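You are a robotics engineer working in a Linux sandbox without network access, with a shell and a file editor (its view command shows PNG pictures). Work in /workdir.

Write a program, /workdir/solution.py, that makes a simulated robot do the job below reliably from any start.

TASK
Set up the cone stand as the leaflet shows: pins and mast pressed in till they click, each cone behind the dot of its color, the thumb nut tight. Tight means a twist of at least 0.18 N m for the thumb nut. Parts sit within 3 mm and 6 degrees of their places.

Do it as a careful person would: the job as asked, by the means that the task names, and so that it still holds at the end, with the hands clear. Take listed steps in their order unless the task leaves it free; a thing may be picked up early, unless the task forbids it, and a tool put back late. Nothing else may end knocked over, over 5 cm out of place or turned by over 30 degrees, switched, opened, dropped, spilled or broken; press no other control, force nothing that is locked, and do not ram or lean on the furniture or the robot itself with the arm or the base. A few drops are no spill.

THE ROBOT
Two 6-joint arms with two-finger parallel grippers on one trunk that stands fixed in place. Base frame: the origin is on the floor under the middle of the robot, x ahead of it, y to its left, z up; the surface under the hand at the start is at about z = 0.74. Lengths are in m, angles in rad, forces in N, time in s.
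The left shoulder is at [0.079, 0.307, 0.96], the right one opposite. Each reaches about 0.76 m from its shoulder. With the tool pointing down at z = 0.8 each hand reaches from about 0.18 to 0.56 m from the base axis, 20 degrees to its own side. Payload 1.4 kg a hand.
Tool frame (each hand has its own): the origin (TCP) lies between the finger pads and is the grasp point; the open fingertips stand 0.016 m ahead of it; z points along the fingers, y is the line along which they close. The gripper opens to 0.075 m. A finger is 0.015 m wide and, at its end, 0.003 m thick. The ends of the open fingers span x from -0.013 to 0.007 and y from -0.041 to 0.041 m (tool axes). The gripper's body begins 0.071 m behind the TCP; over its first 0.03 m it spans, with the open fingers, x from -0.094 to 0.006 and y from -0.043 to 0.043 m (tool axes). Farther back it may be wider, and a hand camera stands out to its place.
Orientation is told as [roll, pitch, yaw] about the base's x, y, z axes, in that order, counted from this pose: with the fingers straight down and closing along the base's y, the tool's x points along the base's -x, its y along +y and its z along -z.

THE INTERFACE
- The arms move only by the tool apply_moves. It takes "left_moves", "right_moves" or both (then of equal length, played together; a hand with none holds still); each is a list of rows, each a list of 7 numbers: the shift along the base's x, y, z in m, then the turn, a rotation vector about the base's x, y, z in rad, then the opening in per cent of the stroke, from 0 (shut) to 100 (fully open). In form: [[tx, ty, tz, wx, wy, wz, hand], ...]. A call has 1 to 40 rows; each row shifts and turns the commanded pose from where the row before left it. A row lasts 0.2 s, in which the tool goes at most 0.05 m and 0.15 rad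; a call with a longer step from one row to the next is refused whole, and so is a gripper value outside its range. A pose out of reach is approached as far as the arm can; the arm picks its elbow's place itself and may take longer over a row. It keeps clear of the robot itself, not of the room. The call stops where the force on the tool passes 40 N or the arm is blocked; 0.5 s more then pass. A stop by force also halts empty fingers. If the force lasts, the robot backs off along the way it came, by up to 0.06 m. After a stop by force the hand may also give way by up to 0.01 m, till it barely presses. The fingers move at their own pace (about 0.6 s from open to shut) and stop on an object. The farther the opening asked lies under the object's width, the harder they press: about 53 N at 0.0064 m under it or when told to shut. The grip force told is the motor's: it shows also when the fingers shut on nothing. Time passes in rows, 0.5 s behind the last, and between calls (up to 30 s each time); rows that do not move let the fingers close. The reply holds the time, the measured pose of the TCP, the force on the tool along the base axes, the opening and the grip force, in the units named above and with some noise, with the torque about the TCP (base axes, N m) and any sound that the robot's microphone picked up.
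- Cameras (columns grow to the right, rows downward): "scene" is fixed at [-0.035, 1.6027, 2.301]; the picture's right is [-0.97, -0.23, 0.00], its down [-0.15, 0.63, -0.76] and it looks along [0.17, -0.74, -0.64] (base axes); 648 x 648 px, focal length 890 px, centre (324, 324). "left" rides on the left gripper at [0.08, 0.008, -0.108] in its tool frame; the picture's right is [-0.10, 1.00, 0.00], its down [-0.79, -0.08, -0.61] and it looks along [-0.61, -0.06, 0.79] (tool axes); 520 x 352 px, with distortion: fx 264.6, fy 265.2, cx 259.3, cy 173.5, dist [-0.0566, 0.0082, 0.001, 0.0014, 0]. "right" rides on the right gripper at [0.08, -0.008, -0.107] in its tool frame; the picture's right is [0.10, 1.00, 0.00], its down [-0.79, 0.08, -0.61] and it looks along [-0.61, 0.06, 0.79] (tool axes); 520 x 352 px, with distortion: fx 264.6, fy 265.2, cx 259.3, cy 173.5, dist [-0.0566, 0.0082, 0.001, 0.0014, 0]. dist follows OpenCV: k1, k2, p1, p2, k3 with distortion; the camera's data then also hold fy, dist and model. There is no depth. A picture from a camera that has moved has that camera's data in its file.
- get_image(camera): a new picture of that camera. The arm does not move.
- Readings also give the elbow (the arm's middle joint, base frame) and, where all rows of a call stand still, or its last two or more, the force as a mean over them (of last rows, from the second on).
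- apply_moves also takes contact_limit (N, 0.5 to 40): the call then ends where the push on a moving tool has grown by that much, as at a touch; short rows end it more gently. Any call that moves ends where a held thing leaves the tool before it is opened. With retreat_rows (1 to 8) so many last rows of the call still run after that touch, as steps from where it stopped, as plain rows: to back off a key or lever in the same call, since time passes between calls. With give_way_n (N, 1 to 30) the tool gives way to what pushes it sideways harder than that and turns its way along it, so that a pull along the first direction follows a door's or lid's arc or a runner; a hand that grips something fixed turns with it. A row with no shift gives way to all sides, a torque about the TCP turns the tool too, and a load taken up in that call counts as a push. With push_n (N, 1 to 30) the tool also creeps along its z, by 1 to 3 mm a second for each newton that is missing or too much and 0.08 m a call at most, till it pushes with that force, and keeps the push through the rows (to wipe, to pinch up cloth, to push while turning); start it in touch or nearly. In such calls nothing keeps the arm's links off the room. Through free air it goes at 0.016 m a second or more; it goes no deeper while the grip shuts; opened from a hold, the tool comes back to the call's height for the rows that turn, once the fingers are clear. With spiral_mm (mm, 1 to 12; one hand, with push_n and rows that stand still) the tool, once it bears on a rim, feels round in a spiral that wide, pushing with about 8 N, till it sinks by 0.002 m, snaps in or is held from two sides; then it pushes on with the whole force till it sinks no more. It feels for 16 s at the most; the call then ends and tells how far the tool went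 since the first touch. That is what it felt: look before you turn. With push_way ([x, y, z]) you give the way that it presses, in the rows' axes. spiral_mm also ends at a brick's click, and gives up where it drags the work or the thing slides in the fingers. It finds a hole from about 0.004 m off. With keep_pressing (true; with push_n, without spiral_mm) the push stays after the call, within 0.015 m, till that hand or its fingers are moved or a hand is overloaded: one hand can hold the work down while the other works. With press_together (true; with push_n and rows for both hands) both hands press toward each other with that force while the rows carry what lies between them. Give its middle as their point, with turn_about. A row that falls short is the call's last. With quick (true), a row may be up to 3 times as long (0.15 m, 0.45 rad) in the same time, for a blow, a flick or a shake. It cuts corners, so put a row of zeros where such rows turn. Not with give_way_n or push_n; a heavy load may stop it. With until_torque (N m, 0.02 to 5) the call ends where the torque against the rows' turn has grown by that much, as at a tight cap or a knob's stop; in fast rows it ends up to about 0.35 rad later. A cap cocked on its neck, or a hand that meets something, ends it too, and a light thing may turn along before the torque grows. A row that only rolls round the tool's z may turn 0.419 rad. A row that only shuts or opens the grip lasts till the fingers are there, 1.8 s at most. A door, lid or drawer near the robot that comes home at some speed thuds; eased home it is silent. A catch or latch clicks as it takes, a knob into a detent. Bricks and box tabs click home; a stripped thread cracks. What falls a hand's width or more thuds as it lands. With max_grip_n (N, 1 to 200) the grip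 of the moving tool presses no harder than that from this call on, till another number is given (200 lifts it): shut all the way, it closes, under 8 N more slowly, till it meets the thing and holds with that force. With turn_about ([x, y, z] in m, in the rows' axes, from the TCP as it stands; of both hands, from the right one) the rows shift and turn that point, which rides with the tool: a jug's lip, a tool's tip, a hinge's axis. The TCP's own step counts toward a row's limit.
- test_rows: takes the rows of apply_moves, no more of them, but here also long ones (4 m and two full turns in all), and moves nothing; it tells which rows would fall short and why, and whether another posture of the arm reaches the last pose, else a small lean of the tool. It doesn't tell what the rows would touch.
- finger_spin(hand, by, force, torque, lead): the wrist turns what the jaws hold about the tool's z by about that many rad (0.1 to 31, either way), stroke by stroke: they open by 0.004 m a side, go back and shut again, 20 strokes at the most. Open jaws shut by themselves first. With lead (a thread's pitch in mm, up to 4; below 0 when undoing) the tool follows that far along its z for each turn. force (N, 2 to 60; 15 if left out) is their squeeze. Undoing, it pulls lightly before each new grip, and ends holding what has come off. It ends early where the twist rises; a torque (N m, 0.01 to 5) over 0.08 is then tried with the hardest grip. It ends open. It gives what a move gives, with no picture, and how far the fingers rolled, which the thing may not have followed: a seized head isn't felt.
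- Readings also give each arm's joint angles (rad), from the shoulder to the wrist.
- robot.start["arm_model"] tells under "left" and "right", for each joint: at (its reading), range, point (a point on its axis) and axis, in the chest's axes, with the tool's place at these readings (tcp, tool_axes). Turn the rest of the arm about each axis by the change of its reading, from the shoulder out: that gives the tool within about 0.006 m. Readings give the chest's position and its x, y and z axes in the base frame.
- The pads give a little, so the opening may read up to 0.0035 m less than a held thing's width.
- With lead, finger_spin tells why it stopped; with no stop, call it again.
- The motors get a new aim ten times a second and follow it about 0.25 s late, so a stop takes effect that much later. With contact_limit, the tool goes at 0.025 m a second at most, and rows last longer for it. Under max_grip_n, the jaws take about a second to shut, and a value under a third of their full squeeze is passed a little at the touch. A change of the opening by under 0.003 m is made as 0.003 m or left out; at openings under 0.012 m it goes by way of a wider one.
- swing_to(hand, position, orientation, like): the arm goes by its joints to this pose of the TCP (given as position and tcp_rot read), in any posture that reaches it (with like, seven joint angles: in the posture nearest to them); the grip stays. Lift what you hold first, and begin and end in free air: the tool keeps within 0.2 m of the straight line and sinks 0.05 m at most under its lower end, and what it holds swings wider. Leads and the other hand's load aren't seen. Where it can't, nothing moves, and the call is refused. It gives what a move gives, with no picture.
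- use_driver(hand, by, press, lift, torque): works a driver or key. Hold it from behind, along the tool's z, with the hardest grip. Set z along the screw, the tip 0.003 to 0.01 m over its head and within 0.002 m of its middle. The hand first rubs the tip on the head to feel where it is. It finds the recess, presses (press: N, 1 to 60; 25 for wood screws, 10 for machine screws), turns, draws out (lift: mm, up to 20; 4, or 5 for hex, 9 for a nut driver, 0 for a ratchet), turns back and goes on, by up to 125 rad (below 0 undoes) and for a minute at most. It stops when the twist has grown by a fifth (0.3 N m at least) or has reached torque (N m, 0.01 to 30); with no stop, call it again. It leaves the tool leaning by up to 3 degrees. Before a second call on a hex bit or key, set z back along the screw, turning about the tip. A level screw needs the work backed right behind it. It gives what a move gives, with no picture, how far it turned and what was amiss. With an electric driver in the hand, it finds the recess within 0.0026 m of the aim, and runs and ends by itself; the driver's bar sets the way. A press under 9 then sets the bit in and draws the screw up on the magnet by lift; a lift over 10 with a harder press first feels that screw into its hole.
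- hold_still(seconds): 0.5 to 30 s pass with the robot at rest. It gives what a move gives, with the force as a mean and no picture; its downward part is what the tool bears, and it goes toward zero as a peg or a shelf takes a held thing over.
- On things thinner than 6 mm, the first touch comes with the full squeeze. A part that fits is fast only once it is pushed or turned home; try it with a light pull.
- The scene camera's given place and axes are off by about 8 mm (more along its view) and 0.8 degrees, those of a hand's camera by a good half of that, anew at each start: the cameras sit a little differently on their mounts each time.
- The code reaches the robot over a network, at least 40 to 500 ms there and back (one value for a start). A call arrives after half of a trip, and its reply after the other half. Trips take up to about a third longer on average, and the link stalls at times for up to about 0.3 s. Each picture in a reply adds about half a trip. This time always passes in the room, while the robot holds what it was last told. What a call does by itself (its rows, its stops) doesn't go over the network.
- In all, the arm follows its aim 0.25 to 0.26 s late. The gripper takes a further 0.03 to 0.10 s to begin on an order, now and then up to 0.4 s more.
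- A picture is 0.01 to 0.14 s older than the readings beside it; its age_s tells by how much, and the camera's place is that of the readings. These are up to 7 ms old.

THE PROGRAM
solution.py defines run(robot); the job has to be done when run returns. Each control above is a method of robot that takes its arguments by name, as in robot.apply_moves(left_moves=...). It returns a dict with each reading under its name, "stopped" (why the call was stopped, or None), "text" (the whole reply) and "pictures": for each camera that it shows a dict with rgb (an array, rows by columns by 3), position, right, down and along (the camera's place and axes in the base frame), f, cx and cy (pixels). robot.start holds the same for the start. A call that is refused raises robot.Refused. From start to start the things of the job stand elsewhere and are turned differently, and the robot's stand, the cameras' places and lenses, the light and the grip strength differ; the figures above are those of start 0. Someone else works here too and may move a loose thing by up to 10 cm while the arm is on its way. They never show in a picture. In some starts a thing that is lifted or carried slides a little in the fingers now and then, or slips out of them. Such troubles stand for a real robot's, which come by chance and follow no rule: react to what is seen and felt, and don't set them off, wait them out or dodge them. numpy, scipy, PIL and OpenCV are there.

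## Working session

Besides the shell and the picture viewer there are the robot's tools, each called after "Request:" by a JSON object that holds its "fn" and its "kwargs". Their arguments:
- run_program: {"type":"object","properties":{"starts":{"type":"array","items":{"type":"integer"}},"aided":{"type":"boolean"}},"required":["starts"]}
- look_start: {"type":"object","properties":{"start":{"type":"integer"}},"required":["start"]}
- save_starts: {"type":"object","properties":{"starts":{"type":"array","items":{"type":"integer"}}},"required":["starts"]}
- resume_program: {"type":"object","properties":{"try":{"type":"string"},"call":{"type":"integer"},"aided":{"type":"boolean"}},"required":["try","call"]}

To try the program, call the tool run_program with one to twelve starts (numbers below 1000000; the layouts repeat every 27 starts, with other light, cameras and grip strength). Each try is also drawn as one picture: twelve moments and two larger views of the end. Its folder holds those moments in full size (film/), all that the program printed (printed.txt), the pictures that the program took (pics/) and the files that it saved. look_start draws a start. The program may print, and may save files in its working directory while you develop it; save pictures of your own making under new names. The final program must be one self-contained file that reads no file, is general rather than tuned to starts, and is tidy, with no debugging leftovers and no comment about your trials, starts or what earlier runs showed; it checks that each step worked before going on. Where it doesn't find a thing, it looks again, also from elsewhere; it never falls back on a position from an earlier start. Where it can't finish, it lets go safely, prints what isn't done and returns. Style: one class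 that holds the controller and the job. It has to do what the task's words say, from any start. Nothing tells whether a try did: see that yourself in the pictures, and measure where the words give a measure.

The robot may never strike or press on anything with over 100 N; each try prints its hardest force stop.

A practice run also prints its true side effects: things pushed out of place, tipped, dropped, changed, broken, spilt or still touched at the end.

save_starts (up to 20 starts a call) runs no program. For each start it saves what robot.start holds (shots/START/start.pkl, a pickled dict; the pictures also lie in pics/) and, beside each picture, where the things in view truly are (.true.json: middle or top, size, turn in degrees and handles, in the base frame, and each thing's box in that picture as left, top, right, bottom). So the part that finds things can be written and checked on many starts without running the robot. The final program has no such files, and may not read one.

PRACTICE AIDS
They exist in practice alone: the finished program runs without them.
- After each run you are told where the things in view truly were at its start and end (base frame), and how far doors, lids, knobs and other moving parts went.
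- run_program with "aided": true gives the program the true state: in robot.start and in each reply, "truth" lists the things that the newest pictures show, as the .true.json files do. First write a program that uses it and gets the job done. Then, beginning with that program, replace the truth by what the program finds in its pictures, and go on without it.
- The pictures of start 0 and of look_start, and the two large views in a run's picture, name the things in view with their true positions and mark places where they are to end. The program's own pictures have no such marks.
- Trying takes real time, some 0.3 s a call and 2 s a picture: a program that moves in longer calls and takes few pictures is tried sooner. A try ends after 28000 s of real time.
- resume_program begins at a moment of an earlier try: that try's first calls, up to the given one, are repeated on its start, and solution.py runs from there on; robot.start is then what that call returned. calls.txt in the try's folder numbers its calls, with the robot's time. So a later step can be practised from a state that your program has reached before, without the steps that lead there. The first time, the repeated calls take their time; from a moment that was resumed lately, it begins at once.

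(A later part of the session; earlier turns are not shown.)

```bash
cd /workdir && cat src/a_geo.py src/b_vis.py src/c_parts.py
```

```text
"""Sets up the cone stand: pins, holders, cones, mast, guide bar and thumb nut.

The arms' readings are off by millimetres and degrees, so the hand cameras do the measuring.
Each camera is first tied to its fingers, then both arms are calibrated on the stand's base, and
every part is found by fitting its outline to the edges in a picture.  Poses are 4 x 4 matrices.
"""
import copy
import functools
import itertools
import math
import re
from types import SimpleNamespace as Record

import cv2
import numpy as np
from scipy.linalg import block_diag
from scipy.ndimage import distance_transform_edt
from scipy.spatial.transform import Rotation

MM = 0.001
DEG = math.pi / 180
UP = np.array([0.0, 0.0, 1.0])
TABLE, TRAY, RIM = 0.74, 0.748, 0.755   # heights of the table, a tray's floor and its rim

# ------------------------------------------------------------------------------------ poses


def turn(vector):
    """Rotation matrix of a rotation vector."""
    return cv2.Rodrigues(np.asarray(vector, float))[0]


def turn_of(matrix):
    """Rotation vector of a rotation matrix."""
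    return Rotation.from_matrix(matrix[:3, :3]).as_rotvec()


def pose(position=(0, 0, 0), rotation=np.eye(3)):
    result = np.eye(4)
    result[:3, :3], result[:3, 3] = rotation, position
    return result


def shift(x=0.0, y=0.0, z=0.0):
    return pose((x, y, z))


def spin(angle):
    return pose(rotation=turn(UP * angle))


def on_table(x, y, yaw):
    return shift(x, y, TABLE) @ spin(yaw)


def nudge(step):
    """Pose of a six-vector: a shift and a rotation vector."""
    return pose(step[:3], turn(step[3:]))


def gap(start, end):
    """The six-vector that leads from one pose to another, in the first one's axes."""
    between = inverse(start) @ end
    return np.r_[between[:3, 3], turn_of(between)]


def inverse(frame):
    return pose(-frame[:3, 3] @ frame[:3, :3], frame[:3, :3].T)


def carry(frame, points):
    return np.asarray(points) @ frame[:3, :3].T + frame[:3, 3]


def place_of(frame):
    return frame[:3, 3]


def heading(frame):
    return math.atan2(frame[1, 0], frame[0, 0])


def tilt_of(frame):
    return math.acos(min(1.0, frame[2, 2]))


def wrap(angle, period=2 * math.pi):
    return (angle + period / 2) % period - period / 2


def norm(vectors):
    return np.linalg.norm(vectors, axis=-1)


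def unit(vectors):
    return vectors / (norm(vectors)[..., None] + 1e-12)


def skew(v):
    return np.array([[0, -v[2], v[1]], [v[2], 0, -v[0]], [-v[1], v[0], 0]])


def transport(frame):
    """Matrix that turns a six-vector in a frame's axes into one in its parent's axes."""
    rotation = frame[:3, :3]
    return np.block([[rotation, skew(frame[:3, 3]) @ rotation], [np.zeros((3, 3)), rotation]])


def spread(*sigmas):
    return np.diag(np.square(sigmas))


FINGERS_DOWN = np.diag([-1.0, 1.0, -1.0])


def hand_pose(position, yaw, lean):
    """Tool pose that faces along yaw, with the fingers leaning forward from straight down."""
    return pose(position, turn(UP * yaw) @ turn([0, -lean, 0]) @ FINGERS_DOWN)


# -------------------------------------------------------------------------------------- arm

SHOULDER_OUT, UPPER_ARM, FOREARM, WRIST = 0.02, 0.264, (0.245, 0.06), 0.074
WRIST_TO_TOOL = np.array([0.044, 0.0, 0.1663])
TOOL_AXES = np.array([[0, 0, 1.0], [0, 1, 0], [-1, 0, 0]])
JOINT_LOW = np.array([-2.0, -1.535, 0.035, -1.535, 0.035, -2.059])
JOINT_HIGH = np.array([2.0, 2.059, 3.054, 1.535, 3.106, 2.059])
JOINT_LAG = np.array([6, 13, 10, 10, 10, 8]) * 1e-3   # how far friction keeps each joint behind
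JOINT_STIFFNESS = np.array([80, 80, 80, 10, 10, 10.0])
# An arm's errors, and how large they may be: the joints' offsets, three joints' sag under the arm's
# weight, the tool's six-vector and the shoulder's shift.
ARM_ERRORS = np.r_[15, 20, 12, 50, 40, 50, 3, 3, 3, 2, 1, 3, 8, 4, 12, 30, 30, 30] * 1e-3


def shoulder(side):
    """Where the first joint's axis is; side is 1 for the right arm and -1 for the left."""
    return np.array([0.06, -0.3 * side, 0.96])


def rest_pose(side):
    return hand_pose((0.24, -0.45 * side, 1.03), -0.6 * side, 20 * DEG)


def forward(side, q):
    """Tool pose, joint places and joint axes for six joint angles."""
    first = turn((0, 0, side * q[0]))
    upper = first @ turn((0, q[1], 0))
    fore = upper @ turn((0, q[2] - math.pi / 2, 0))
    wrist = fore @ turn((0, q[3], 0))
    swung = wrist @ turn((0, 0, side * (math.pi / 2 - q[4])))
    tool = swung @ turn((side * q[5], 0, 0)) @ TOOL_AXES
    places = np.cumsum([shoulder(side), SHOULDER_OUT * first[:, 0], UPPER_ARM * upper[:, 2],
                        fore @ (FOREARM[0], 0, FOREARM[1]), WRIST * wrist[:, 0], 0 * UP], axis=0)
    axes = np.array([side * UP, *[first[:, 1]] * 3, -side * wrist[:, 2], side * swung[:, 0]])
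    return pose(places[5] + tool @ WRIST_TO_TOOL, tool), places, axes


def backward(side, tool):
    """Joint angles for a tool pose, or None if it is too far."""
    wrist = carry(tool, -WRIST_TO_TOOL) - shoulder(side)
    swing = math.atan2(wrist[1], wrist[0])
    m = turn((0, 0, -swing)) @ tool[:3, :3] @ TOOL_AXES.T
    pitch = math.atan2(-m[2, 0], m[0, 0])
    out = math.hypot(wrist[0], wrist[1]) - SHOULDER_OUT - WRIST * math.cos(pitch)
    up = wrist[2] + WRIST * math.sin(pitch)
    fore = math.hypot(*FOREARM)
    cosine = (out * out + up * up - UPPER_ARM ** 2 - fore ** 2) / (2 * UPPER_ARM * fore)
    if abs(cosine) > 1:
        return None
    bend = math.acos(cosine)
    q2 = math.atan2(out, up) - math.atan2(fore * math.sin(bend), UPPER_ARM + fore * cosine)
    q3 = bend + math.atan2(FOREARM[1], FOREARM[0])
    return np.array([side * swing, q2, q3, pitch - q2 - q3 + math.pi / 2,
                     math.pi / 2 - side * math.asin(max(-1.0, min(1.0, m[1, 0]))),
                     side * math.atan2(-m[1, 2], m[1, 1])])


def joint_room(q):
    """How far the joints are from their ends and the elbow from being stretched."""
    if q is None:
        return -1.0
    return min((q - JOINT_LOW).min(), (JOINT_HIGH - q).min(), (q[2] - 0.4) / 3)


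def lead_for(side, q, point, force):
    """How far the command must lead the soft joints for them to put a force on a point."""
    _, places, axes = forward(side, q)
    return (np.cross(point - places, force) * axes).sum(1) / JOINT_STIFFNESS


def weight_torques(q):
    """Rough torque of the arm's own weight on the shoulder, elbow and wrist."""
    fore = q[1] + q[2] - math.pi / 2
    wrist = 1.6 * math.cos(fore + q[3])
    elbow = wrist + 4.5 * math.cos(fore - 0.24)
    return np.array([elbow + 7.6 * math.sin(q[1]), elbow, wrist])


def joint_errors(errors, q):
    """True minus read joint angles."""
    return errors[:6] + np.r_[0, errors[6:9] * weight_torques(q), 0, 0]


def true_tool(side, errors, q):
    return pose(errors[15:]) @ forward(side, q + joint_errors(errors, q))[0] @ nudge(errors[9:15])


def arm_doubt(side):
    """The covariance of an arm's errors, given that straight ahead they move the TCP by little."""
    tool = hand_pose(shoulder(side) + (0.3, 0, -0.08), 0, 0)
    q = backward(side, tool)
    slopes = np.array([place_of(true_tool(side, 1e-5 * axis, q) - tool) for axis in np.eye(18)]) / 1e-5
    return np.linalg.inv(spread(*1 / ARM_ERRORS) + slopes @ slopes.T / (3 * MM) ** 2)


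def read_joints(side, errors, tool):
    """The joint readings at which the tool truly has this pose, or None."""
    true = backward(side, pose(-errors[15:]) @ tool @ inverse(nudge(errors[9:15])))
    if true is None:
        return None
    return true - joint_errors(errors, true - errors[:6])


# -------------------------------------------------------------------------------- clearance

FINGER_BALLS = 24


@functools.lru_cache(64)
def hand_balls(opening):
    """Balls (x, y, z, radius) in the tool frame that fill the fingers, gripper and camera."""
    finger = [(4, 1.5, 13, 3), (-4, 1.5, 13, 3), (3, 3, 0, 4), (-12, 3, 0, 4), (2, 5, -15, 6),
              (-25, 5, -15, 6), (-2, 9, -35, 10), (-22, 9, -35, 10), (-40, 7, -35, 8),
              (-6, 14, -58, 15), (-32, 14, -58, 15), (-58, 12, -58, 14)]
    balls = [(x, s * (y + opening / MM / 2), z, r) for x, y, z, r in finger for s in (-1, 1)]
    balls += [(x, y, -85, 20) for x in (-12, -44, -76) for y in (-28, 0, 28)]
    balls += [(-44, 0, -125, 35), (-44, 0, -165, 38), (-95, 0, -165, 35)]
    balls += [(x, 0, -118, 9) for x in (0, 20, 40, 60)] + [(88, 0, -118, 19)]
    return np.array(balls) * MM


def block(frame, half_x, half_y, radius, low, high):
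    """An upright obstacle with a rounded rectangle as its footprint."""
    return [*frame[:2, 3], heading(frame), half_x, half_y, radius, low, high]


def floor(height):
    return block(shift(0.6), 0.45, 1.2, 0.0, 0.6, height)


def clearance(balls, blocks):
    """Least distance from any of the balls to any of the blocks."""
    x, y, yaw, half_x, half_y, radius, low, high = np.asarray(blocks).T
    dx, dy, z = balls[:, :1] - x, balls[:, 1:2] - y, balls[:, 2:3]
    along = np.maximum(abs(dx * np.cos(yaw) + dy * np.sin(yaw)) - half_x, 0)
    across = np.maximum(abs(dy * np.cos(yaw) - dx * np.sin(yaw)) - half_y, 0)
    beside, above = np.hypot(along, across) - radius, np.maximum(low - z, z - high)
    outside = np.hypot(np.maximum(beside, 0), np.maximum(above, 0))
    return (outside + np.minimum(np.maximum(beside, above), 0) - balls[:, 3:]).min()


def apart(balls, others):
    """Least distance between two sets of balls."""
    return (norm(balls[:, None, :3] - others[:, :3]) - balls[:, 3:] - others[:, 3]).min()


def limb_balls(side, q):
    """Balls along the forearm and the hand, as wide as the robot keeps its arms apart."""
    flange, places, _ = forward(side, q)
    line = [*np.linspace(places[2], places[3], 7), *np.linspace(places[4], carry(flange, (-0.044, 0, -0.09)), 4)]
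    return np.c_[line, np.full(len(line), 0.075)]

# --------------------------------------------------------------------------------- pictures

def make_shot(picture, camera):
    """A picture with its lens, the camera's pose and the layers that the edge search uses."""
    rgb = np.ascontiguousarray(picture['rgb'])
    smooth = cv2.GaussianBlur(rgb.astype(np.float32), (0, 0), 0.8)
    logs = cv2.GaussianBlur(np.log(smooth + 15), (0, 0), 1.0)
    return Record(rgb=rgb, smooth=smooth, camera=camera, hidden=np.zeros(rgb.shape[:2], np.uint8),
                  slope_u=cv2.Sobel(logs, -1, 1, 0) / 8, slope_v=cv2.Sobel(logs, -1, 0, 1) / 8,
                  focal=np.array([picture['f'], picture.get('fy', picture['f'])]),
                  centre=np.array([picture['cx'], picture['cy']]),
                  lens=np.array(picture.get('dist', np.zeros(5)), float))


def project(shot, points):
    """Pixels of points; those far outside the view all land outside the picture."""
    local = carry(inverse(shot.camera), points)
    flat = np.clip(local[..., :2] / np.maximum(local[..., 2:], 1e-3), -1.6, 1.6)
    x, y = flat[..., 0], flat[..., 1]
    k1, k2, p1, p2, k3 = shot.lens
    r = x * x + y * y
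    gain = 1 + r * (k1 + r * (k2 + r * k3))
    bent = np.stack([x * gain + 2 * p1 * x * y + p2 * (r + 2 * x * x),
                     y * gain + 2 * p2 * x * y + p1 * (r + 2 * y * y)], -1)
    return bent * shot.focal + shot.centre


def rays(shot, pixels):
    matrix = np.array([[shot.focal[0], 0, shot.centre[0]], [0, shot.focal[1], shot.centre[1]],
                       [0, 0, 1]])
    flat = cv2.undistortPoints(np.reshape(pixels, (-1, 1, 2)).astype(float), matrix, shot.lens)
    return np.c_[flat[:, 0], np.ones(len(flat))] @ shot.camera[:3, :3].T


def on_level(shot, pixels, height):
    """Where the rays of pixels meet a level plane."""
    way, eye = rays(shot, pixels), place_of(shot.camera)
    return eye + way * (height - eye[2]) / np.minimum(way[:, 2:], -1e-3)


def sample(layer, pixels):
    grid = np.float32(pixels).reshape(-1, pixels.shape[-2], 2)
    values = cv2.remap(layer, grid, None, cv2.INTER_LINEAR)
    return values.reshape(pixels.shape[:-1] + layer.shape[2:])


def in_view(shot, pixels, hidden=None):
    hidden = shot.hidden if hidden is None else hidden
    size = np.array(hidden.shape[::-1])
    index = np.clip(np.round(pixels), 0, size - 1).astype(int)
    inside = ((pixels > 3) & (pixels < size - 4)).all(-1)
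    return inside & (hidden[index[..., 1], index[..., 0]] == 0)


def cover(mask, shot, points, border=2):
    """Marks the convex hull of points in a mask."""
    hull = cv2.convexHull(np.int32(np.round(project(shot, points))))
    cv2.fillConvexPoly(mask, hull, 1)
    cv2.polylines(mask, [hull], True, 1, 2 * border + 1)


# An outline is an array of rows (point, tangent, shade).  Seen from the camera, it runs
# counterclockwise round what it bounds; shade is 1 where that is darker than its surround,
# -1 where it is lighter and 0 where it may be either.

def line(start, end, count, shade=0):
    start, end = np.array(start, float), np.array(end, float)
    steps = (np.arange(count)[:, None] + 1) / (count + 1)
    return np.c_[start + steps * (end - start), np.tile([*unit(end - start), shade], (count, 1))]


def arc(centre, radius, count, shade=0, middle=0.0, half=math.pi):
    angles = middle + half * (2 * np.arange(count) + 1 - count) / count
    out = np.c_[np.cos(angles), np.sin(angles), np.zeros(count)]
    return np.c_[centre + radius * out, np.cross(UP, out), np.full(count, shade)]


def frame_lines(centre, half_x, half_y, counts, shade=0):
    corners = centre + np.array([[1, -1, 0], [1, 1, 0], [-1, 1, 0], [-1, -1, 0]]) * (half_x, half_y, 0)
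    return np.vstack([line(corners[i], corners[(i + 1) % 4], counts[i % 2], shade) for i in range(4)])


def trace(shot, frame, outline):
    """Points, pixels, outward normals and shades of an outline at a pose."""
    rows = outline(carry(inverse(frame), place_of(shot.camera)))
    points = carry(frame, rows[:, :3])
    pixels = project(shot, points)
    along = unit(project(shot, points + 1e-4 * rows[:, 3:6] @ frame[:3, :3].T) - pixels)
    return points, pixels, np.c_[-along[:, 1], along[:, 0]], rows[:, 6]


def edge_strength(shot, pixels, normals, shades):
    """0 to 1: how clearly an edge of the right direction and shade lies at each pixel."""
    du, dv = sample(shot.slope_u, pixels), sample(shot.slope_v, pixels)
    across = du * normals[:, :1] + dv * normals[:, 1:]
    along = dv * normals[:, :1] - du * normals[:, 1:]
    right_way = across.sum(-1) * shades >= 0
    return np.clip((norm(across) - 0.7 * norm(along)) * right_way / 0.08, 0, 1)


def best_shift(views, frames, outline, offsets):
    """The pose, among all shifted by the offsets, whose outline lies best on edges in the views."""
    def scores(frame, shot, hidden):
        points, _, normals, shades = trace(shot, frame, outline)
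        pixels = project(shot, points + offsets[:, None])
        seen = in_view(shot, pixels, hidden)
        return (edge_strength(shot, pixels, normals, shades) * seen).sum(1) / (
            0.7 * seen.sum(1) + 0.3 * seen.sum(1).max() + 1)

    table = np.array([sum(scores(frame, *view) for view in views) for frame in frames])
< truncated lines 383-639 >
...p / 2 - eye) / 130

        def flat(points):
            return (points - eye) @ np.c_[np.cross(ahead, across), across] / np.maximum(
                (points - eye) @ ahead, 1e-3)[:, None]

        rims = [piece[cv2.convexHull(np.float32(100 * flat(piece)), returnPoints=False)[:, 0]]
                for piece in pieces]
        rings = [(np.array([0, y * MM, top]), radius * MM, shade) for y, radius, shade in RINGS.get(kind, ())
                 if eye[2] - top > 0.15 * norm(eye)]
        rows = [arc(centre, radius, int(5 * radius / spacing) + 1, shade) for centre, radius, shade in rings]
        rows += [row for piece in pieces if len(piece) == 8 for row in creases(piece, eye, spacing)]
        for rim in rims:
            edges = np.roll(rim, -1, 0) - rim
            lengths = norm(np.cross(edges, unit(rim - eye)))
            ends = np.cumsum(lengths)
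            at = np.arange(spacing / 2, ends[-1], spacing)
            index = np.searchsorted(ends, at)
            points = rim[index] + edges[index] * (1 - (ends[index] - at) / lengths[index])[:, None]
            free = np.minimum(ends[index] - at, at - ends[index] + lengths[index]) > (
                0.5 * spacing * (len(rim) < 9))
            for centre, radius, _ in rings:
                free &= norm(points - centre) > 1.05 * radius
            for other in rims:
                if other is not rim:
                    walls = unit(np.cross(other - eye, np.roll(other, -1, 0) - eye))
                    free &= ((points - eye) @ walls.T).max(1) > 0.4 * spacing
            rows.append(np.c_[points, unit(edges[index]), np.full(len(at), SHADES.get(kind, 0))][free])
        return np.vstack(rows)

    return outline


def filling(kind):
    """Balls (x, y, z, radius) that fill a kind."""
    balls = []
    for half_x, half_y, radius, _, low, high in SHAPES[kind]:
        size = min(half_x + radius, (high - low) / 2, 12)
        inner = piece_corners(max(half_x - size, 0), 0, max(radius - size, 1e-3), 0, 0, 0)[:32:4] / MM
        balls += [(x, y + along, z, size) for x, y, _ in np.unique(inner.round(1) + 0.0, axis=0)
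                  for along in np.linspace(-1, 1, 1 + half_y // 10) * max(half_y - size, 0)
                  for z in np.linspace(low + size, high - size, max(1, int((high - low) / size / 1.5)))]
    return np.array(balls) * MM


OUTLINES = {kind: silhouette(kind) for kind in SHAPES}
HULLS = {kind: np.vstack([piece_corners(*piece) for piece in SHAPES[kind]]) for kind in SHAPES}
BALLS = {kind: filling(kind) for kind in SHAPES}


class Part:
    """A thing of the job.  It lies loose, sits in a parent or is held by a hand."""

    def __init__(self, kind, colour=None, parent=None, seat=None):
        self.kind, self.colour, self.done = kind, colour, False
        self.frame, self.last = None, (0.4, 0.0, TABLE)    # no frame: it is lost
        self.parent, self.seat = parent, seat              # seat: its pose in the parent's frame
        self.place, self.moves, self.refits = None, 0, 0   # place: the one that it has gone into
        self.hand, self.grip = None, None                  # grip: its pose in the tool's frame
        self.hold, self.doubt = None, None                 # the grip without the arm's error, its covariance


def outline_of(part, sunk=None):
    """A part's outline without what is sunk in its parent."""
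    sunk = SUNK.get((part.kind, part.parent and part.parent.kind), -1) * MM if sunk is None else sunk
    return lambda eye: (lambda rows: rows[rows[:, 2] >= sunk])(OUTLINES[part.kind](eye))


def balls_at(frame, balls):
    return np.c_[carry(frame, balls[:, :3]), balls[:, 3]]


def blocks_of(part):
    if tilt_of(part.frame) > 40 * DEG:
        return [block(shift(x, y), 0, 0, radius, z - radius, z + radius)
                for x, y, z, radius in balls_at(part.frame, BALLS[part.kind])]
    blocks = []
    for half_x, half_y, radius, _, low, high in np.array(SHAPES[part.kind]) * MM:
        middle = part.frame @ shift(z=(low + high) / 2)
        rise = (high - low) / 2 + abs(middle[2, :2]) @ (half_x + radius, half_y + radius)
        blocks.append(block(middle, half_x, half_y, radius, middle[2, 3] - rise, middle[2, 3] + rise))
    return blocks


# ---------------------------------------------------------------------------------- finding

# Against the base's cream: log of red and of blue over green, tolerance, least and most green.
TINTS = {'dark': (-0.04, 0.12, 0.2, 0.0, 0.42), 'wood': (0.27, -0.12, 0.18, 0.1, 0.62),
         'teal': (-0.75, 0.1, 0.35, 0.2, 1.2), 'yellow': (0.24, -1.15, 0.55, 0.2, 1.0),
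         'green': (-0.67, -0.44, 0.33, 0.15, 0.9), 'red': (1.15, 0.1, 0.6, 0.05, 0.6),
         'blue': (-0.58, 0.6, 0.33, 0.1, 0.7)}
# For each kind: its tint, and the height, half x, half y and radius of its middle section (mm).
SECTIONS = {'holder': ('dark', 14, 0, 0, 20), 'nut': ('dark', 11, 0, 0, 11), 'cone': (None, 35, 0, 0, 22),
            'bar': ('teal', 15, 9, 120, 0), 'rack': ('wood', 16, 13, 113, 0)}
TRAY_HALF, CELL = 0.13, 0.004
CELLS = np.stack(np.meshgrid(np.arange(0.1, 0.86, CELL), np.arange(-0.76, 0.76, CELL), indexing='ij'), -1)


def tint_mask(shot, tint):
    red, blue, tolerance, least, most = TINTS[tint]
    r, g, b = np.moveaxis((shot.smooth + 1) / shot.hand.cream, 2, 0)
    near = np.hypot(np.log(r / g) - red, np.log(b / g) - blue) < tolerance
    return np.float32(near & (g > least) & (g < most))


def best_patches(layer, half_x, half_y, radius, yaws, count):
    """Poses on the table, best first, where a map of the cells shows a rounded rectangle."""
    size = int((math.hypot(half_x, half_y) + radius) / CELL) + 6
    x, y = np.mgrid[-size:size + 1, -size:size + 1] * CELL
    scores = []
    for yaw in yaws:
        out = np.hypot(np.maximum(abs(x * math.cos(yaw) + y * math.sin(yaw)) - half_x, 0),
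                       np.maximum(abs(y * math.cos(yaw) - x * math.sin(yaw)) - half_y, 0)) - radius
        inside, around = out <= 0, (out > 2 * CELL) & (out < 5 * CELL)
        scores.append(cv2.filter2D(np.float32(layer), -1, inside / inside.sum() - 0.6 * around / around.sum()))
    best, frames = np.max(scores, 0), []
    while len(frames) < count and best.max() > 0.25:
        i, j = np.unravel_index(best.argmax(), best.shape)
        frames.append(shift(*CELLS[i, j], TABLE + 4 * MM) @ spin(yaws[np.argmax([s[i, j] for s in scores])]))
        best[norm(CELLS - CELLS[i, j]) < 1.5 * (half_x + radius)] = 0
    return frames


def likely_places(views, kind, tint, count):
    """Upright poses, best first, where the views agree on a patch of the tint of the kind's size."""
    height, half_x, half_y, radius = np.array(SECTIONS[kind][1:]) * MM
    points = np.dstack([CELLS, np.full(CELLS.shape[:2], TABLE + height)])
    votes, sights = 0, 0
    for shot, hidden in views:
        pixels = project(shot, points)
        weight = in_view(shot, pixels, hidden) / norm(points - place_of(shot.camera)) ** 2
        votes, sights = votes + weight * sample(tint_mask(shot, tint), pixels), sights + weight
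    return best_patches(votes / (sights + 0.3), half_x, half_y, radius, np.arange(-90, 90, 4 if half_y else 180) * DEG, count)


def sight_of(shot, hidden, outline, frame):
    """How well an outline at a pose shows in a shot: its visible points times their share."""
    if carry(inverse(shot.camera), place_of(frame))[2] < 0.02:
        return 0.0
    seen = in_view(shot, trace(shot, frame, outline)[1], hidden)
    return seen.sum() * seen.mean()


def match(view, outline, frame, offsets, doubt):
    """Fits an outline in a view, starting at the best of the shifted poses."""
    start = best_shift([view], [frame], outline, offsets)
    return fit_outline(view, outline, start, doubt, (5, 4, 3, 2, 2))


def fuse(fits):
    """One pose from fits in several shots, whose cameras are each a little off."""
    fits = sorted(fits, key=lambda fit: -fit.share)
    best, information, pull = fits[0], 0, 0
    for fit in fits:
        if fit.share > 0.7 * best.share and norm(gap(best.frame, fit.frame)[:3]) < 0.02:
            lever = transport(inverse(fit.frame) @ fit.shot.camera)
            weight = np.linalg.inv(4 * fit.doubt + lever @ spread(*[0.002] * 3, *[0.01] * 3) @ lever.T)
            information, pull = information + weight, pull + weight @ gap(best.frame, fit.frame)
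    return Record(frame=best.frame @ nudge(np.linalg.solve(information, pull)),
                  share=np.mean([fit.share for fit in fits[:2]]))


def ground_colours(views):
    """The ground's brightness and warmth in each cell, as logarithms."""
    points = np.dstack([CELLS, np.full(CELLS.shape[:2], TRAY)])
    layers = []
    for shot, hidden in views:
        pixels = project(shot, points)
        red, green, blue = np.moveaxis(np.log((sample(shot.smooth, pixels) + 1) / shot.hand.cream), 2, 0)
        layers.append(np.ma.array([green, red - blue], mask=[~in_view(shot, pixels, hidden)] * 2))
    middle = np.ma.median(np.ma.stack(layers), 0)
    nearest = tuple(distance_transform_edt(np.ma.getmaskarray(middle[0]), return_indices=True)[1])
    return np.dstack([cv2.medianBlur(np.float32(layer.data[nearest]), 5) for layer in middle])


def ground_map(colours, base):
    """The trays' poses and, for each cell, whether it is bare table and whether it is in a tray."""
    around = carry(base, frame_lines(0 * UP, 0.095, 0.16, (20, 10))[:, :3])
    light, warmth = np.moveaxis(colours - np.median(on_map(colours, around), 0), 2, 0)
    trays = best_patches(warmth < -0.18, TRAY_HALF, TRAY_HALF, 0, np.arange(-30, 31) * DEG, 2)
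    points = np.dstack([CELLS, np.zeros(CELLS.shape[:2])])
    out = np.min([np.ones(light.shape)] + [abs(carry(inverse(tray), points)[..., :2]).max(-1) - TRAY_HALF
                                           for tray in trays], 0)
    alike, steps = np.exp(-(light / 0.4) ** 2 - (warmth / 0.1) ** 2), []
    for slope in np.linspace(-0.2, 0.2, 41):
        depth = CELLS[..., 0] + slope * CELLS[..., 1]
        for edge in np.arange(0.13, base[0, 3] - 0.04, CELL):
            band = (abs(depth - edge) < 4 * CELL) & (abs(CELLS[..., 1]) < 0.5) & (out > 0.01)
            steps.append(((alike[band] - 0.4) @ np.sign(depth[band] - edge), slope, edge))
    _, slope, edge = max(steps)
    bare = (abs(warmth) < 0.075) & (CELLS[..., 0] + slope * CELLS[..., 1] > edge) & (out > 0.008)
    return trays, bare, out < 0


def rim_blocks(tray):
    return [block(tray @ spin(k * math.pi / 2) @ shift(TRAY_HALF + 2 * MM), 2 * MM, TRAY_HALF, 0, TABLE, RIM)
            for k in range(4)]


def on_map(layer, points):
    index = np.clip(np.round((points[:, :2] - CELLS[0, 0]) / CELL), 0, np.array(layer.shape[:2]) - 1).astype(int)
    return layer[index[:, 0], index[:, 1]]


def clutter_blocks(known, behind):
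    """Blocks along the rims of whatever hides the ground behind a line, such as the leaflet."""
    unknown = cv2.morphologyEx(np.uint8(~known), cv2.MORPH_OPEN, np.ones((9, 9), np.uint8))
    inner = cv2.erode(unknown, np.ones((7, 7), np.uint8))
    rim = (inner > cv2.erode(inner, np.ones((13, 13), np.uint8))) & (CELLS[..., 0] > behind)
    return [block(shift(x, y), 0, 0, 0.02, TABLE, TABLE + 0.17) for x, y in CELLS[::6, ::6][rim[::6, ::6]]
            if math.hypot(x - 0.06, abs(y) - 0.3) < 0.8]


# ----------------------------------------------------------------------------------- grasps

def grip_spec(height, ahead, width, wide, lift, force, weight, leans, azimuths=range(0, 360, 15), turns=None):
    """How a kind is held.

    The pads' middle lies at a height on it and ahead of the TCP; the fingers open wide, close to
    its width and lift it (all in mm).  The first of the leans is the best.  The hand may face along
    the azimuths in its frame, and it fits its place at the turns (all in degrees).
    """
    return Record(height=height * MM, ahead=ahead * MM, width=width * MM, wide=wide * MM, lift=lift * MM,
                  force=force, weight=weight, leans=leans, azimuths=azimuths, turns=turns or azimuths)


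GRIPS = {'pin': grip_spec(62, 0, 11.5, 38, 24, 60, 0.1, (25, 18, 32, 38, 44, 50)),
         'holder': grip_spec(27, 0, 39, 54, 25, 30, 0.15, (12, 3, 20, 28, 35, 41, 46)),
         'cone': grip_spec(66, 0, 45, 66, 25, 20, 0.3, (15, 5, 23, 30, 36, 42, 48)),
         'mast': grip_spec(140, 0, 11.5, 38, 44, 60, 0.55, (18, 10, 25, 31, 37, 43, 49), range(0, 360, 90)),
         'bar': grip_spec(12, 9, 22, 36, 30, 40, 0.3, (15, 5, 23, 30, 35, 40, 44), (90, 270), (0, 180)),
         'nut': grip_spec(11.5, 9, 25, 42, 30, 28, 0.05, (20, 12, 26, 32, 38, 44)),
         'socket': grip_spec(17, 4, 30, 56, 0, 50, 0.0, (20, 10, 28, 35, 41, 47), (0,))}
# Further grips, good only for fetching a part from where it is hard to reach: the lean (degrees), and how
# far past the part's middle the pads lie (mm).
FETCHING = {'holder': [(41, -9), (46, -9), (50, -9), (54, -9)], 'cone': [(54, 0), (54, -9), (62, -9)],
            'bar': [(-8, 0), *itertools.product((-8, 5, 20, 35), (-90, -45, 45, 90))], 'nut': [(48, 0)]}
HOVER = 0.012
# Where a part is tried, one after the other, against where it should fit: x, y (mm) and yaw (degrees).
PECKS = np.array([(0, 0, 0), (0, 0, 0), (0, 0, 0), (0.9, 0, 1.5), (-0.9, 0, -1.5), (0, 0.9, 3), (0, -0.9, -3),
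                  (1.2, 1.2, 0), (-1.2, -1.2, 2), (1.2, -1.2, -2), (-1.2, 1.2, 0)]) * (MM, MM, DEG)


def plain_grip(part, lean, past=0):
    """An upright part's pose in the frame of a tool that holds it with a lean (degrees), past its middle (mm)."""
    spec = GRIPS[part.kind]
    return inverse(spin(spec.azimuths[0] * DEG) @ hand_pose((past * MM, 0, spec.height), 0, lean * DEG)
                   @ shift(z=-spec.ahead))


def between_pads(part, grip):
    """A part's pose in the tool's frame after the closing pads have squared and centred it."""
    height = shift(z=GRIPS[part.kind].height)
    point, up = carry(grip, place_of(height)) * (1, 0, 1), unit(grip[:3, 2] * (1, 0, 1))
    across = unit(np.cross(up, grip[:3, 0]))
    if SHAPES[part.kind][0][0]:
        across = max((0, 1, 0), (0, -1, 0), np.cross(up, (0, 1, 0)), np.cross(up, (0, -1, 0)), key=across.dot)
    return pose(point, np.c_[np.cross(across, up), across, up]) @ inverse(height)


def new_place(kind, parent, seat, entry=0, free=0, deep=0, lookouts=0, slack=3, colour=None):
    """Where a part goes: a seat in its parent's frame, or in the robot's for no parent.

    Counted from its seat up, the part first meets its counterpart at entry, stops sliding freely at
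    free, and is safely in below deep.  The other hand watches from so many lookouts while it is
    lined up to within the slack (all in mm).
    """
    return Record(kind=kind, parent=parent, seat=seat, entry=entry * MM, free=free * MM, deep=deep * MM,
                  lookouts=lookouts, slack=slack * MM, colour=colour)


def place_frame(place):
    return place.seat if place.parent is None else place.parent.frame @ place.seat
```

```bash
cd /workdir && sed -n 108,315p src/b_vis.py; sed -n 1,56p src/c_parts.py
```

```text
        return (edge_strength(shot, pixels, normals, shades) * seen).sum(1) / (
            0.7 * seen.sum(1) + 0.3 * seen.sum(1).max() + 1)

    table = np.array([sum(scores(frame, *view) for view in views) for frame in frames])
    row, column = np.unravel_index(table.argmax(), table.shape)
    return pose(offsets[column]) @ frames[row]


def grid(step, *reaches):
    axes = [np.arange(-round(reach / step), round(reach / step) + 1) * step for reach in reaches]
    return np.stack(np.meshgrid(*axes), -1).reshape(-1, len(reaches))


def find_edges(shot, pixels, normals, shades, reach):
    """Offset along each normal of the strongest edge within reach, and its contrast."""
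    steps = np.arange(-reach - 1, reach + 1.01, 0.5)
    profile = sample(shot.smooth, pixels[:, None] + steps[:, None] * normals[:, None])
    rise = profile[:, 2:] - profile[:, :-2]
    height = norm(rise) * (rise.sum(-1) * shades[:, None] >= 0)
    steps = steps[1:-1]
    peak = (height[:, 1:-1] >= height[:, :-2]) & (height[:, 1:-1] >= height[:, 2:])
    best = (peak * height[:, 1:-1] / (1 + (steps[1:-1] / reach) ** 2)).argmax(1)
    rows = np.arange(len(pixels))
    before, top, after = height[rows, best], height[rows, best + 1], height[rows, best + 2]
    offsets = steps[best + 1] + 0.25 * (before - after) / np.minimum(before - 2 * top + after, -1e-6)
    found = peak[rows, best]
    return np.where(found, offsets, 0), found * top / (profile[rows, best + 2].mean(-1) + 15)


def sighting(shot, hidden, outline, frame, lever=np.eye(6)):
    """An outline that should show at a pose in a shot; the lever turns the unknowns into its move."""
    return Record(shot=shot, hidden=hidden, outline=outline, frame=frame, lever=lever)


def adjust(sights, doubt, reaches=(5, 4, 3, 2, 2)):
    """Finds the unknowns that lay all sights' outlines on edges; doubt is their covariance before.

    Light and blur make things look a little wider or slimmer, so each sight's swell is fitted too.
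    Returns the unknowns and their covariance.  Each sight is left with its fitted pose, the count of
    its points in view, and the number and the share of those that found an edge.
    """
    size = len(doubt)
    known = block_diag(np.linalg.inv(doubt), np.eye(len(sights)) / 0.6 ** 2)
    state = np.zeros(len(known))

    def misses(k, extra=0.0):
        sight = sights[k]
        frame = sight.frame @ nudge(sight.lever @ state[:size] + extra)
        return ((project(sight.shot, carry(frame, sight.points)) - sight.goals) * sight.normals).sum(1) + state[size + k]

    for reach in reaches:
        for sight in sights:
            frame = sight.frame @ nudge(sight.lever @ state[:size])
            points, pixels, normals, shades = trace(sight.shot, frame, sight.outline)
            offsets, contrast = find_edges(sight.shot, pixels, normals, shades, reach)
            seen = in_view(sight.shot, pixels, sight.hidden)
            sight.points, sight.normals = carry(inverse(frame), points)[seen], normals[seen]
            sight.goals = (pixels + offsets[:, None] * normals)[seen]
            sight.trust = np.clip((contrast[seen] - 0.03) / 0.12, 0, 1)
        for _ in range(3):
            information, pull = known, known @ state
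            for k, sight in enumerate(sights):
                miss = misses(k)
                slopes = np.zeros((len(state), len(miss)))
                slopes[:size] = sight.lever.T @ [(misses(k, 1e-5 * axis) - miss) / 1e-5 for axis in np.eye(6)]
                slopes[size + k] = 1
                weighted = slopes * sight.trust / (1 + (3 * miss / reach) ** 2) ** 2 / 0.6 ** 2
                information, pull = information + weighted @ slopes.T, pull + weighted @ miss
            state = state - np.linalg.solve(information, pull)
    for k, sight in enumerate(sights):
        sight.count, sight.hits = len(sight.trust), int(((abs(misses(k)) < 0.8) & (sight.trust > 0.15)).sum())
        sight.share, sight.frame = sight.hits / max(sight.count, 1), sight.frame @ nudge(sight.lever @ state[:size])
    return state[:size], np.linalg.inv(information)[:size, :size]


def fit_outline(view, outline, start, doubt, reaches=(4, 3, 2, 2)):
    """Fits one outline in a view, which is a shot and the mask of what is hidden in it."""
    fit = sighting(*view, outline, start)
    fit.doubt = adjust([fit], doubt, reaches)[1]
    return fit


# ---------------------------------------------------------------------------------- gripper

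# The open fingers' outline as the left camera sees it (mm, tool frame); the right is its mirror.
FINGER_CORNERS = np.array([
    (7.5, -66.3, -63.7), (7.0, -45.0, -11.6), (7.0, -40.2, 15.8), (6.0, -37.9, 16.3),
    (-6.0, -37.4, 15.0), (-60.5, -39.7, -52.4), (-67.2, 41.2, -46.7), (-6.0, 37.4, 14.3),
    (5.6, 37.9, 16.9), (6.9, 40.2, 16.1), (7.2, 45.0, -11.9), (7.2, 62.4, -53.4),
    (8.5, 2.8, -64.3), (7.9, 27.5, -63.9)]) * MM
FINGER_EDGES = [(0, 1, 10), (1, 2, 6), (2, 3, 2), (3, 4, 3), (4, 5, 14), (6, 7, 14), (7, 8, 3),
                (8, 9, 2), (9, 10, 6), (10, 11, 10), (12, 13, 6)]
STROKE = 0.075


def finger_outline(side):
    corners = FINGER_CORNERS * (1, -side, 1)
    rows = np.vstack([line(corners[a], corners[b], count, 1) for a, b, count in FINGER_EDGES])
    rows[:, 3:6] *= side
    return lambda eye: rows


def gripper_pieces(opening):
    """Corners of convex pieces that together fill the gripper, in the tool frame."""
    tip = [(7, 0, 16.5), (7, 3, 16.5), (-6, 0, 15.5), (-6, 3, 15.5)]
    knee = [(7.5, 0, -12), (7.5, 8, -12), (-30, 0, -12), (-30, 5, -12)]
    root = [(8, 2, -53), (8, 28, -53), (8, 2, -75), (8, 30, -75), (-75, 2, -60), (-75, 30, -75)]
    pieces = [(np.array(piece) * MM + (0, opening / 2, 0)) * (1, s, 1)
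              for piece in (tip + knee, knee + root) for s in (-1, 1)]
    wide = max(0.05, opening / 2 + 0.03)
    return pieces + [np.array([(x, y, z) for x in (0.009, -0.09) for y in (-wide, wide)
                               for z in (-0.062, -0.1)])]


# ------------------------------------------------------------------------------------- base
# Its frame lies on the table under its middle; x points away from the row of dots.

BASE_HALF = (0.066, 0.146)
BASE_TOP, SOCKET_TOP = 0.021, 0.045
SLOTS = np.array([1.5, 0.5, -0.5, -1.5]) * 0.072
HOLES = np.array([(-0.016, y, BASE_TOP) for y in SLOTS])
DOTS = np.array([(-0.056, y, BASE_TOP) for y in SLOTS])
SOCKET = np.array([0.043, 0.0, SOCKET_TOP])
PLAIN = np.array([(x, y, BASE_TOP) for x in (-0.036, 0.005) for y in np.linspace(-0.13, 0.13, 9)])
BASE_EDGES = np.vstack([arc(hole, 4 * MM, 16, 1) for hole in HOLES]
                       + [arc(dot, 5.9 * MM, 20, 1) for dot in DOTS]
                       + [frame_lines(SOCKET, 6.3 * MM, 6.3 * MM, (5, 5), 1),
                          frame_lines(SOCKET, 14.9 * MM, 14.9 * MM, (6, 6)),
                          frame_lines(UP * BASE_TOP, *BASE_HALF, (30, 14))])
# How much red, green and blue a spot of each colour takes from the base's cream.
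SPOTS = {'yellow': (0.05, 0.25, 0.97), 'green': (0.71, 0.37, 0.59), 'red': (0.2, 0.71, 0.68),
         'blue': (0.79, 0.59, 0.16), 'dark': (0.56, 0.57, 0.6)}


def base_outline(eye):
    return BASE_EDGES


def base_marks(shot):
    """Small spots on a light ground: their pixels, places and colour names."""
    low = shot.smooth.min(2)
    marks = []
    for size in (15, 41):
        kernel = cv2.getStructuringElement(cv2.MORPH_RECT, (size, size))
        ground = cv2.morphologyEx(shot.smooth, cv2.MORPH_CLOSE, kernel)
        spots = np.uint8((low < 0.74 * ground.min(2)) & (shot.hidden == 0))
        count, labels, stats, middles = cv2.connectedComponentsWithStats(spots)
        for index in range(1, count):
            left, top, width, height, area = stats[index]
            if area < 6 or max(width, height) > 1.3 * size or area < 0.5 * width * height:
                continue
            place = on_level(shot, middles[index], TABLE + BASE_TOP)[0]
            depth = carry(inverse(shot.camera), place)[2]
            if not 4 * MM < max(width, height) * depth / shot.focal[0] < 22 * MM:
                continue
            u, v = np.round(middles[index]).astype(int)
            loss = unit(1 - shot.smooth[v, u] / (ground[v, u] + 1))
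            name = min(SPOTS, key=lambda key: norm(loss - SPOTS[key]))
            if all(norm(mark.pixel - middles[index]) > 3 for mark in marks):
                marks.append(Record(pixel=middles[index], place=place, colour=name))
    return marks


def find_base(shot, colours=None):
    """The base's rough pose and its dots' colours from left to right, or None.

    With the colours known, two dots are enough; without them all four have to show.
    """
    marks = base_marks(shot)
    dots = [mark for mark in marks if mark.colour != 'dark']
    if len(dots) < 2:
        return None
    places = np.array([complex(*mark.place[:2]) for mark in marks])
    model = np.array([complex(*point[:2]) for point in (*DOTS, *HOLES)])
    best = None
    for one in dots:
        for other in dots:
            slots = (0, 3) if colours is None else [colours.index(m.colour) for m in (one, other)]
            if slots[0] >= slots[1]:
                continue
            start, end = complex(*one.place[:2]), complex(*other.place[:2])
            factor = (end - start) / (model[slots[1]] - model[slots[0]])
            if not 0.8 < abs(factor) < 1.25 or abs(np.angle(factor)) > 60 * DEG:
                continue
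            apart = abs((start + factor * (model - model[slots[0]]))[:, None] - places)
            match = [marks[row.argmin()] if row.min() < 8 * MM else None for row in apart]
            names = [mark and mark.colour for mark in match[:4]]
            if colours is None and set(names) != set(SPOTS) - {'dark'}:
                continue
            names = colours or names
            pairs = [(point, mark.pixel) for point, mark, name
                     in zip((*DOTS, *HOLES), match, names + ['dark'] * 4) if mark and mark.colour == name]
            if best is None or len(pairs) > len(best[0]):
                middle = start - factor * model[slots[0]]
                best = pairs, shift(middle.real, middle.imag, TABLE) @ spin(np.angle(factor)), names
    if best is None:
        return None
    pairs, start, names = best
    points, pixels = map(np.array, zip(*pairs))
    frame, known = start, np.linalg.inv(spread(0.05, 0.05, 0.01, 0.04, 0.04, 0.3))
    for _ in range(6):
        miss = (project(shot, carry(frame, points)) - pixels).ravel()
        slopes = np.array([(project(shot, carry(frame @ nudge(1e-5 * axis), points)) - pixels).ravel()
                           - miss for axis in np.eye(6)]) / 1e-5
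        frame = frame @ nudge(-np.linalg.solve(known + slopes @ slopes.T,
                                               slopes @ miss + known @ gap(start, frame)))
    return Record(frame=frame, colours=names, marks=len(pairs))


# ------------------------------------------------------------------------------------ parts
# A part's frame lies in the middle of its underside, with z up; the bar runs along its y.

# The stacked convex pieces of each kind: half x, half y, lower and upper radius, low, high (mm).
SHAPES = {'pin': [(0, 0, 4, 4, 0, 12), (0, 0, 6, 6, 12, 79), (0, 0, 6, 4, 79, 82)],
          'mast': [(6, 6, 0, 0, 0, 169), (0, 0, 2.8, 2.8, 169, 190)],
          'holder': [(0, 0, 26.5, 26.5, 0, 3.7), (0, 0, 21.2, 17.6, 3.7, 30)],
          'cone': [(0, 0, 27.3, 20.4, 9, 75), (0, 0, 14.3, 14.3, 75, 86)],
          'bar': [(11, 122, 0, 0, 0, 16)],
          'nut': [(0, 0, 12.7, 12.7, 0.3, 13.8)],
          'rack': [(15, 115, 0, 0, 0, 16)],
          'block': [(20, 20, 0, 0, 0, 30)],
          'base': [(66, 146, 0, 0, 0, 21)],
          'socket': [(15, 15, 0, 0, 0, 24)]}
# Circles on a kind's top: y, radius (mm) and shade.
RINGS = {'pin': [(0, 4, -1)], 'holder': [(0, 6.7, 1)], 'cone': [(0, 11.9, 1)], 'nut': [(0, 3.2, 1)],
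         'bar': [(y, 5, -1) for y in (-108, -36, 36, 108)] + [(0, 3.3, 1)],
         'rack': [(y, 4.4, 1) for y in (-90, -30, 30, 90)]}
SHADES = {'holder': 1, 'nut': 1}
SUNK = {('pin', 'rack'): 11.9, ('pin', 'base'): 11.9, ('mast', 'rack'): 30, ('mast', 'base'): 24}
RACK_SEATS = {'pin': [shift(0, y, 0.004) for y in (0.09, 0.03, -0.03, -0.09)], 'mast': [shift(0.08, 0.03)]}


def piece_corners(half_x, half_y, lower, upper, low, high):
    count = 32 if lower else 4
    angles = (np.arange(count) + 0.5) * 2 * math.pi / count
    out = np.c_[np.cos(angles), np.sin(angles)]
    return np.vstack([np.c_[np.sign(out) * (half_x, half_y) + radius * out, np.full(count, z)]
                      for radius, z in ((lower, low), (upper, high))]) * MM


def creases(piece, eye, spacing):
    """The edges between a box's top and its sides, where both faces show well from an eye."""
    middle, half = piece.mean(0), np.ptp(piece, axis=0) / 2
    corner, beyond = middle + np.sign(eye - middle) * half, abs(eye - middle) - half
    rows = []
    for along, across in ((0, 1), (1, 0)):
        if min(beyond[2] * half[across], beyond[across] * half[2]) > 0.75 * spacing * norm(corner - eye):
            end = corner - 2 * (corner - middle) * np.eye(3)[along]
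            rows.append(line(corner, end, int(norm(np.cross(end - corner, unit(corner + end - 2 * eye))) / spacing)))
    return rows


def silhouette(kind):
    """The outline of a kind as seen from an eye: its rings, and its pieces' rims and creases."""
    pieces = [piece_corners(*piece) for piece in SHAPES[kind]]
    top = SHAPES[kind][-1][-1] * MM

    def outline(eye):
        ahead = unit(UP * top / 2 - eye)
        across = unit(np.cross(ahead, (0.123, 0.456, 0.789)))
        spacing = norm(UP * top / 2 - eye) / 130

        def flat(points):
            return (points - eye) @ np.c_[np.cross(ahead, across), across] / np.maximum(
```

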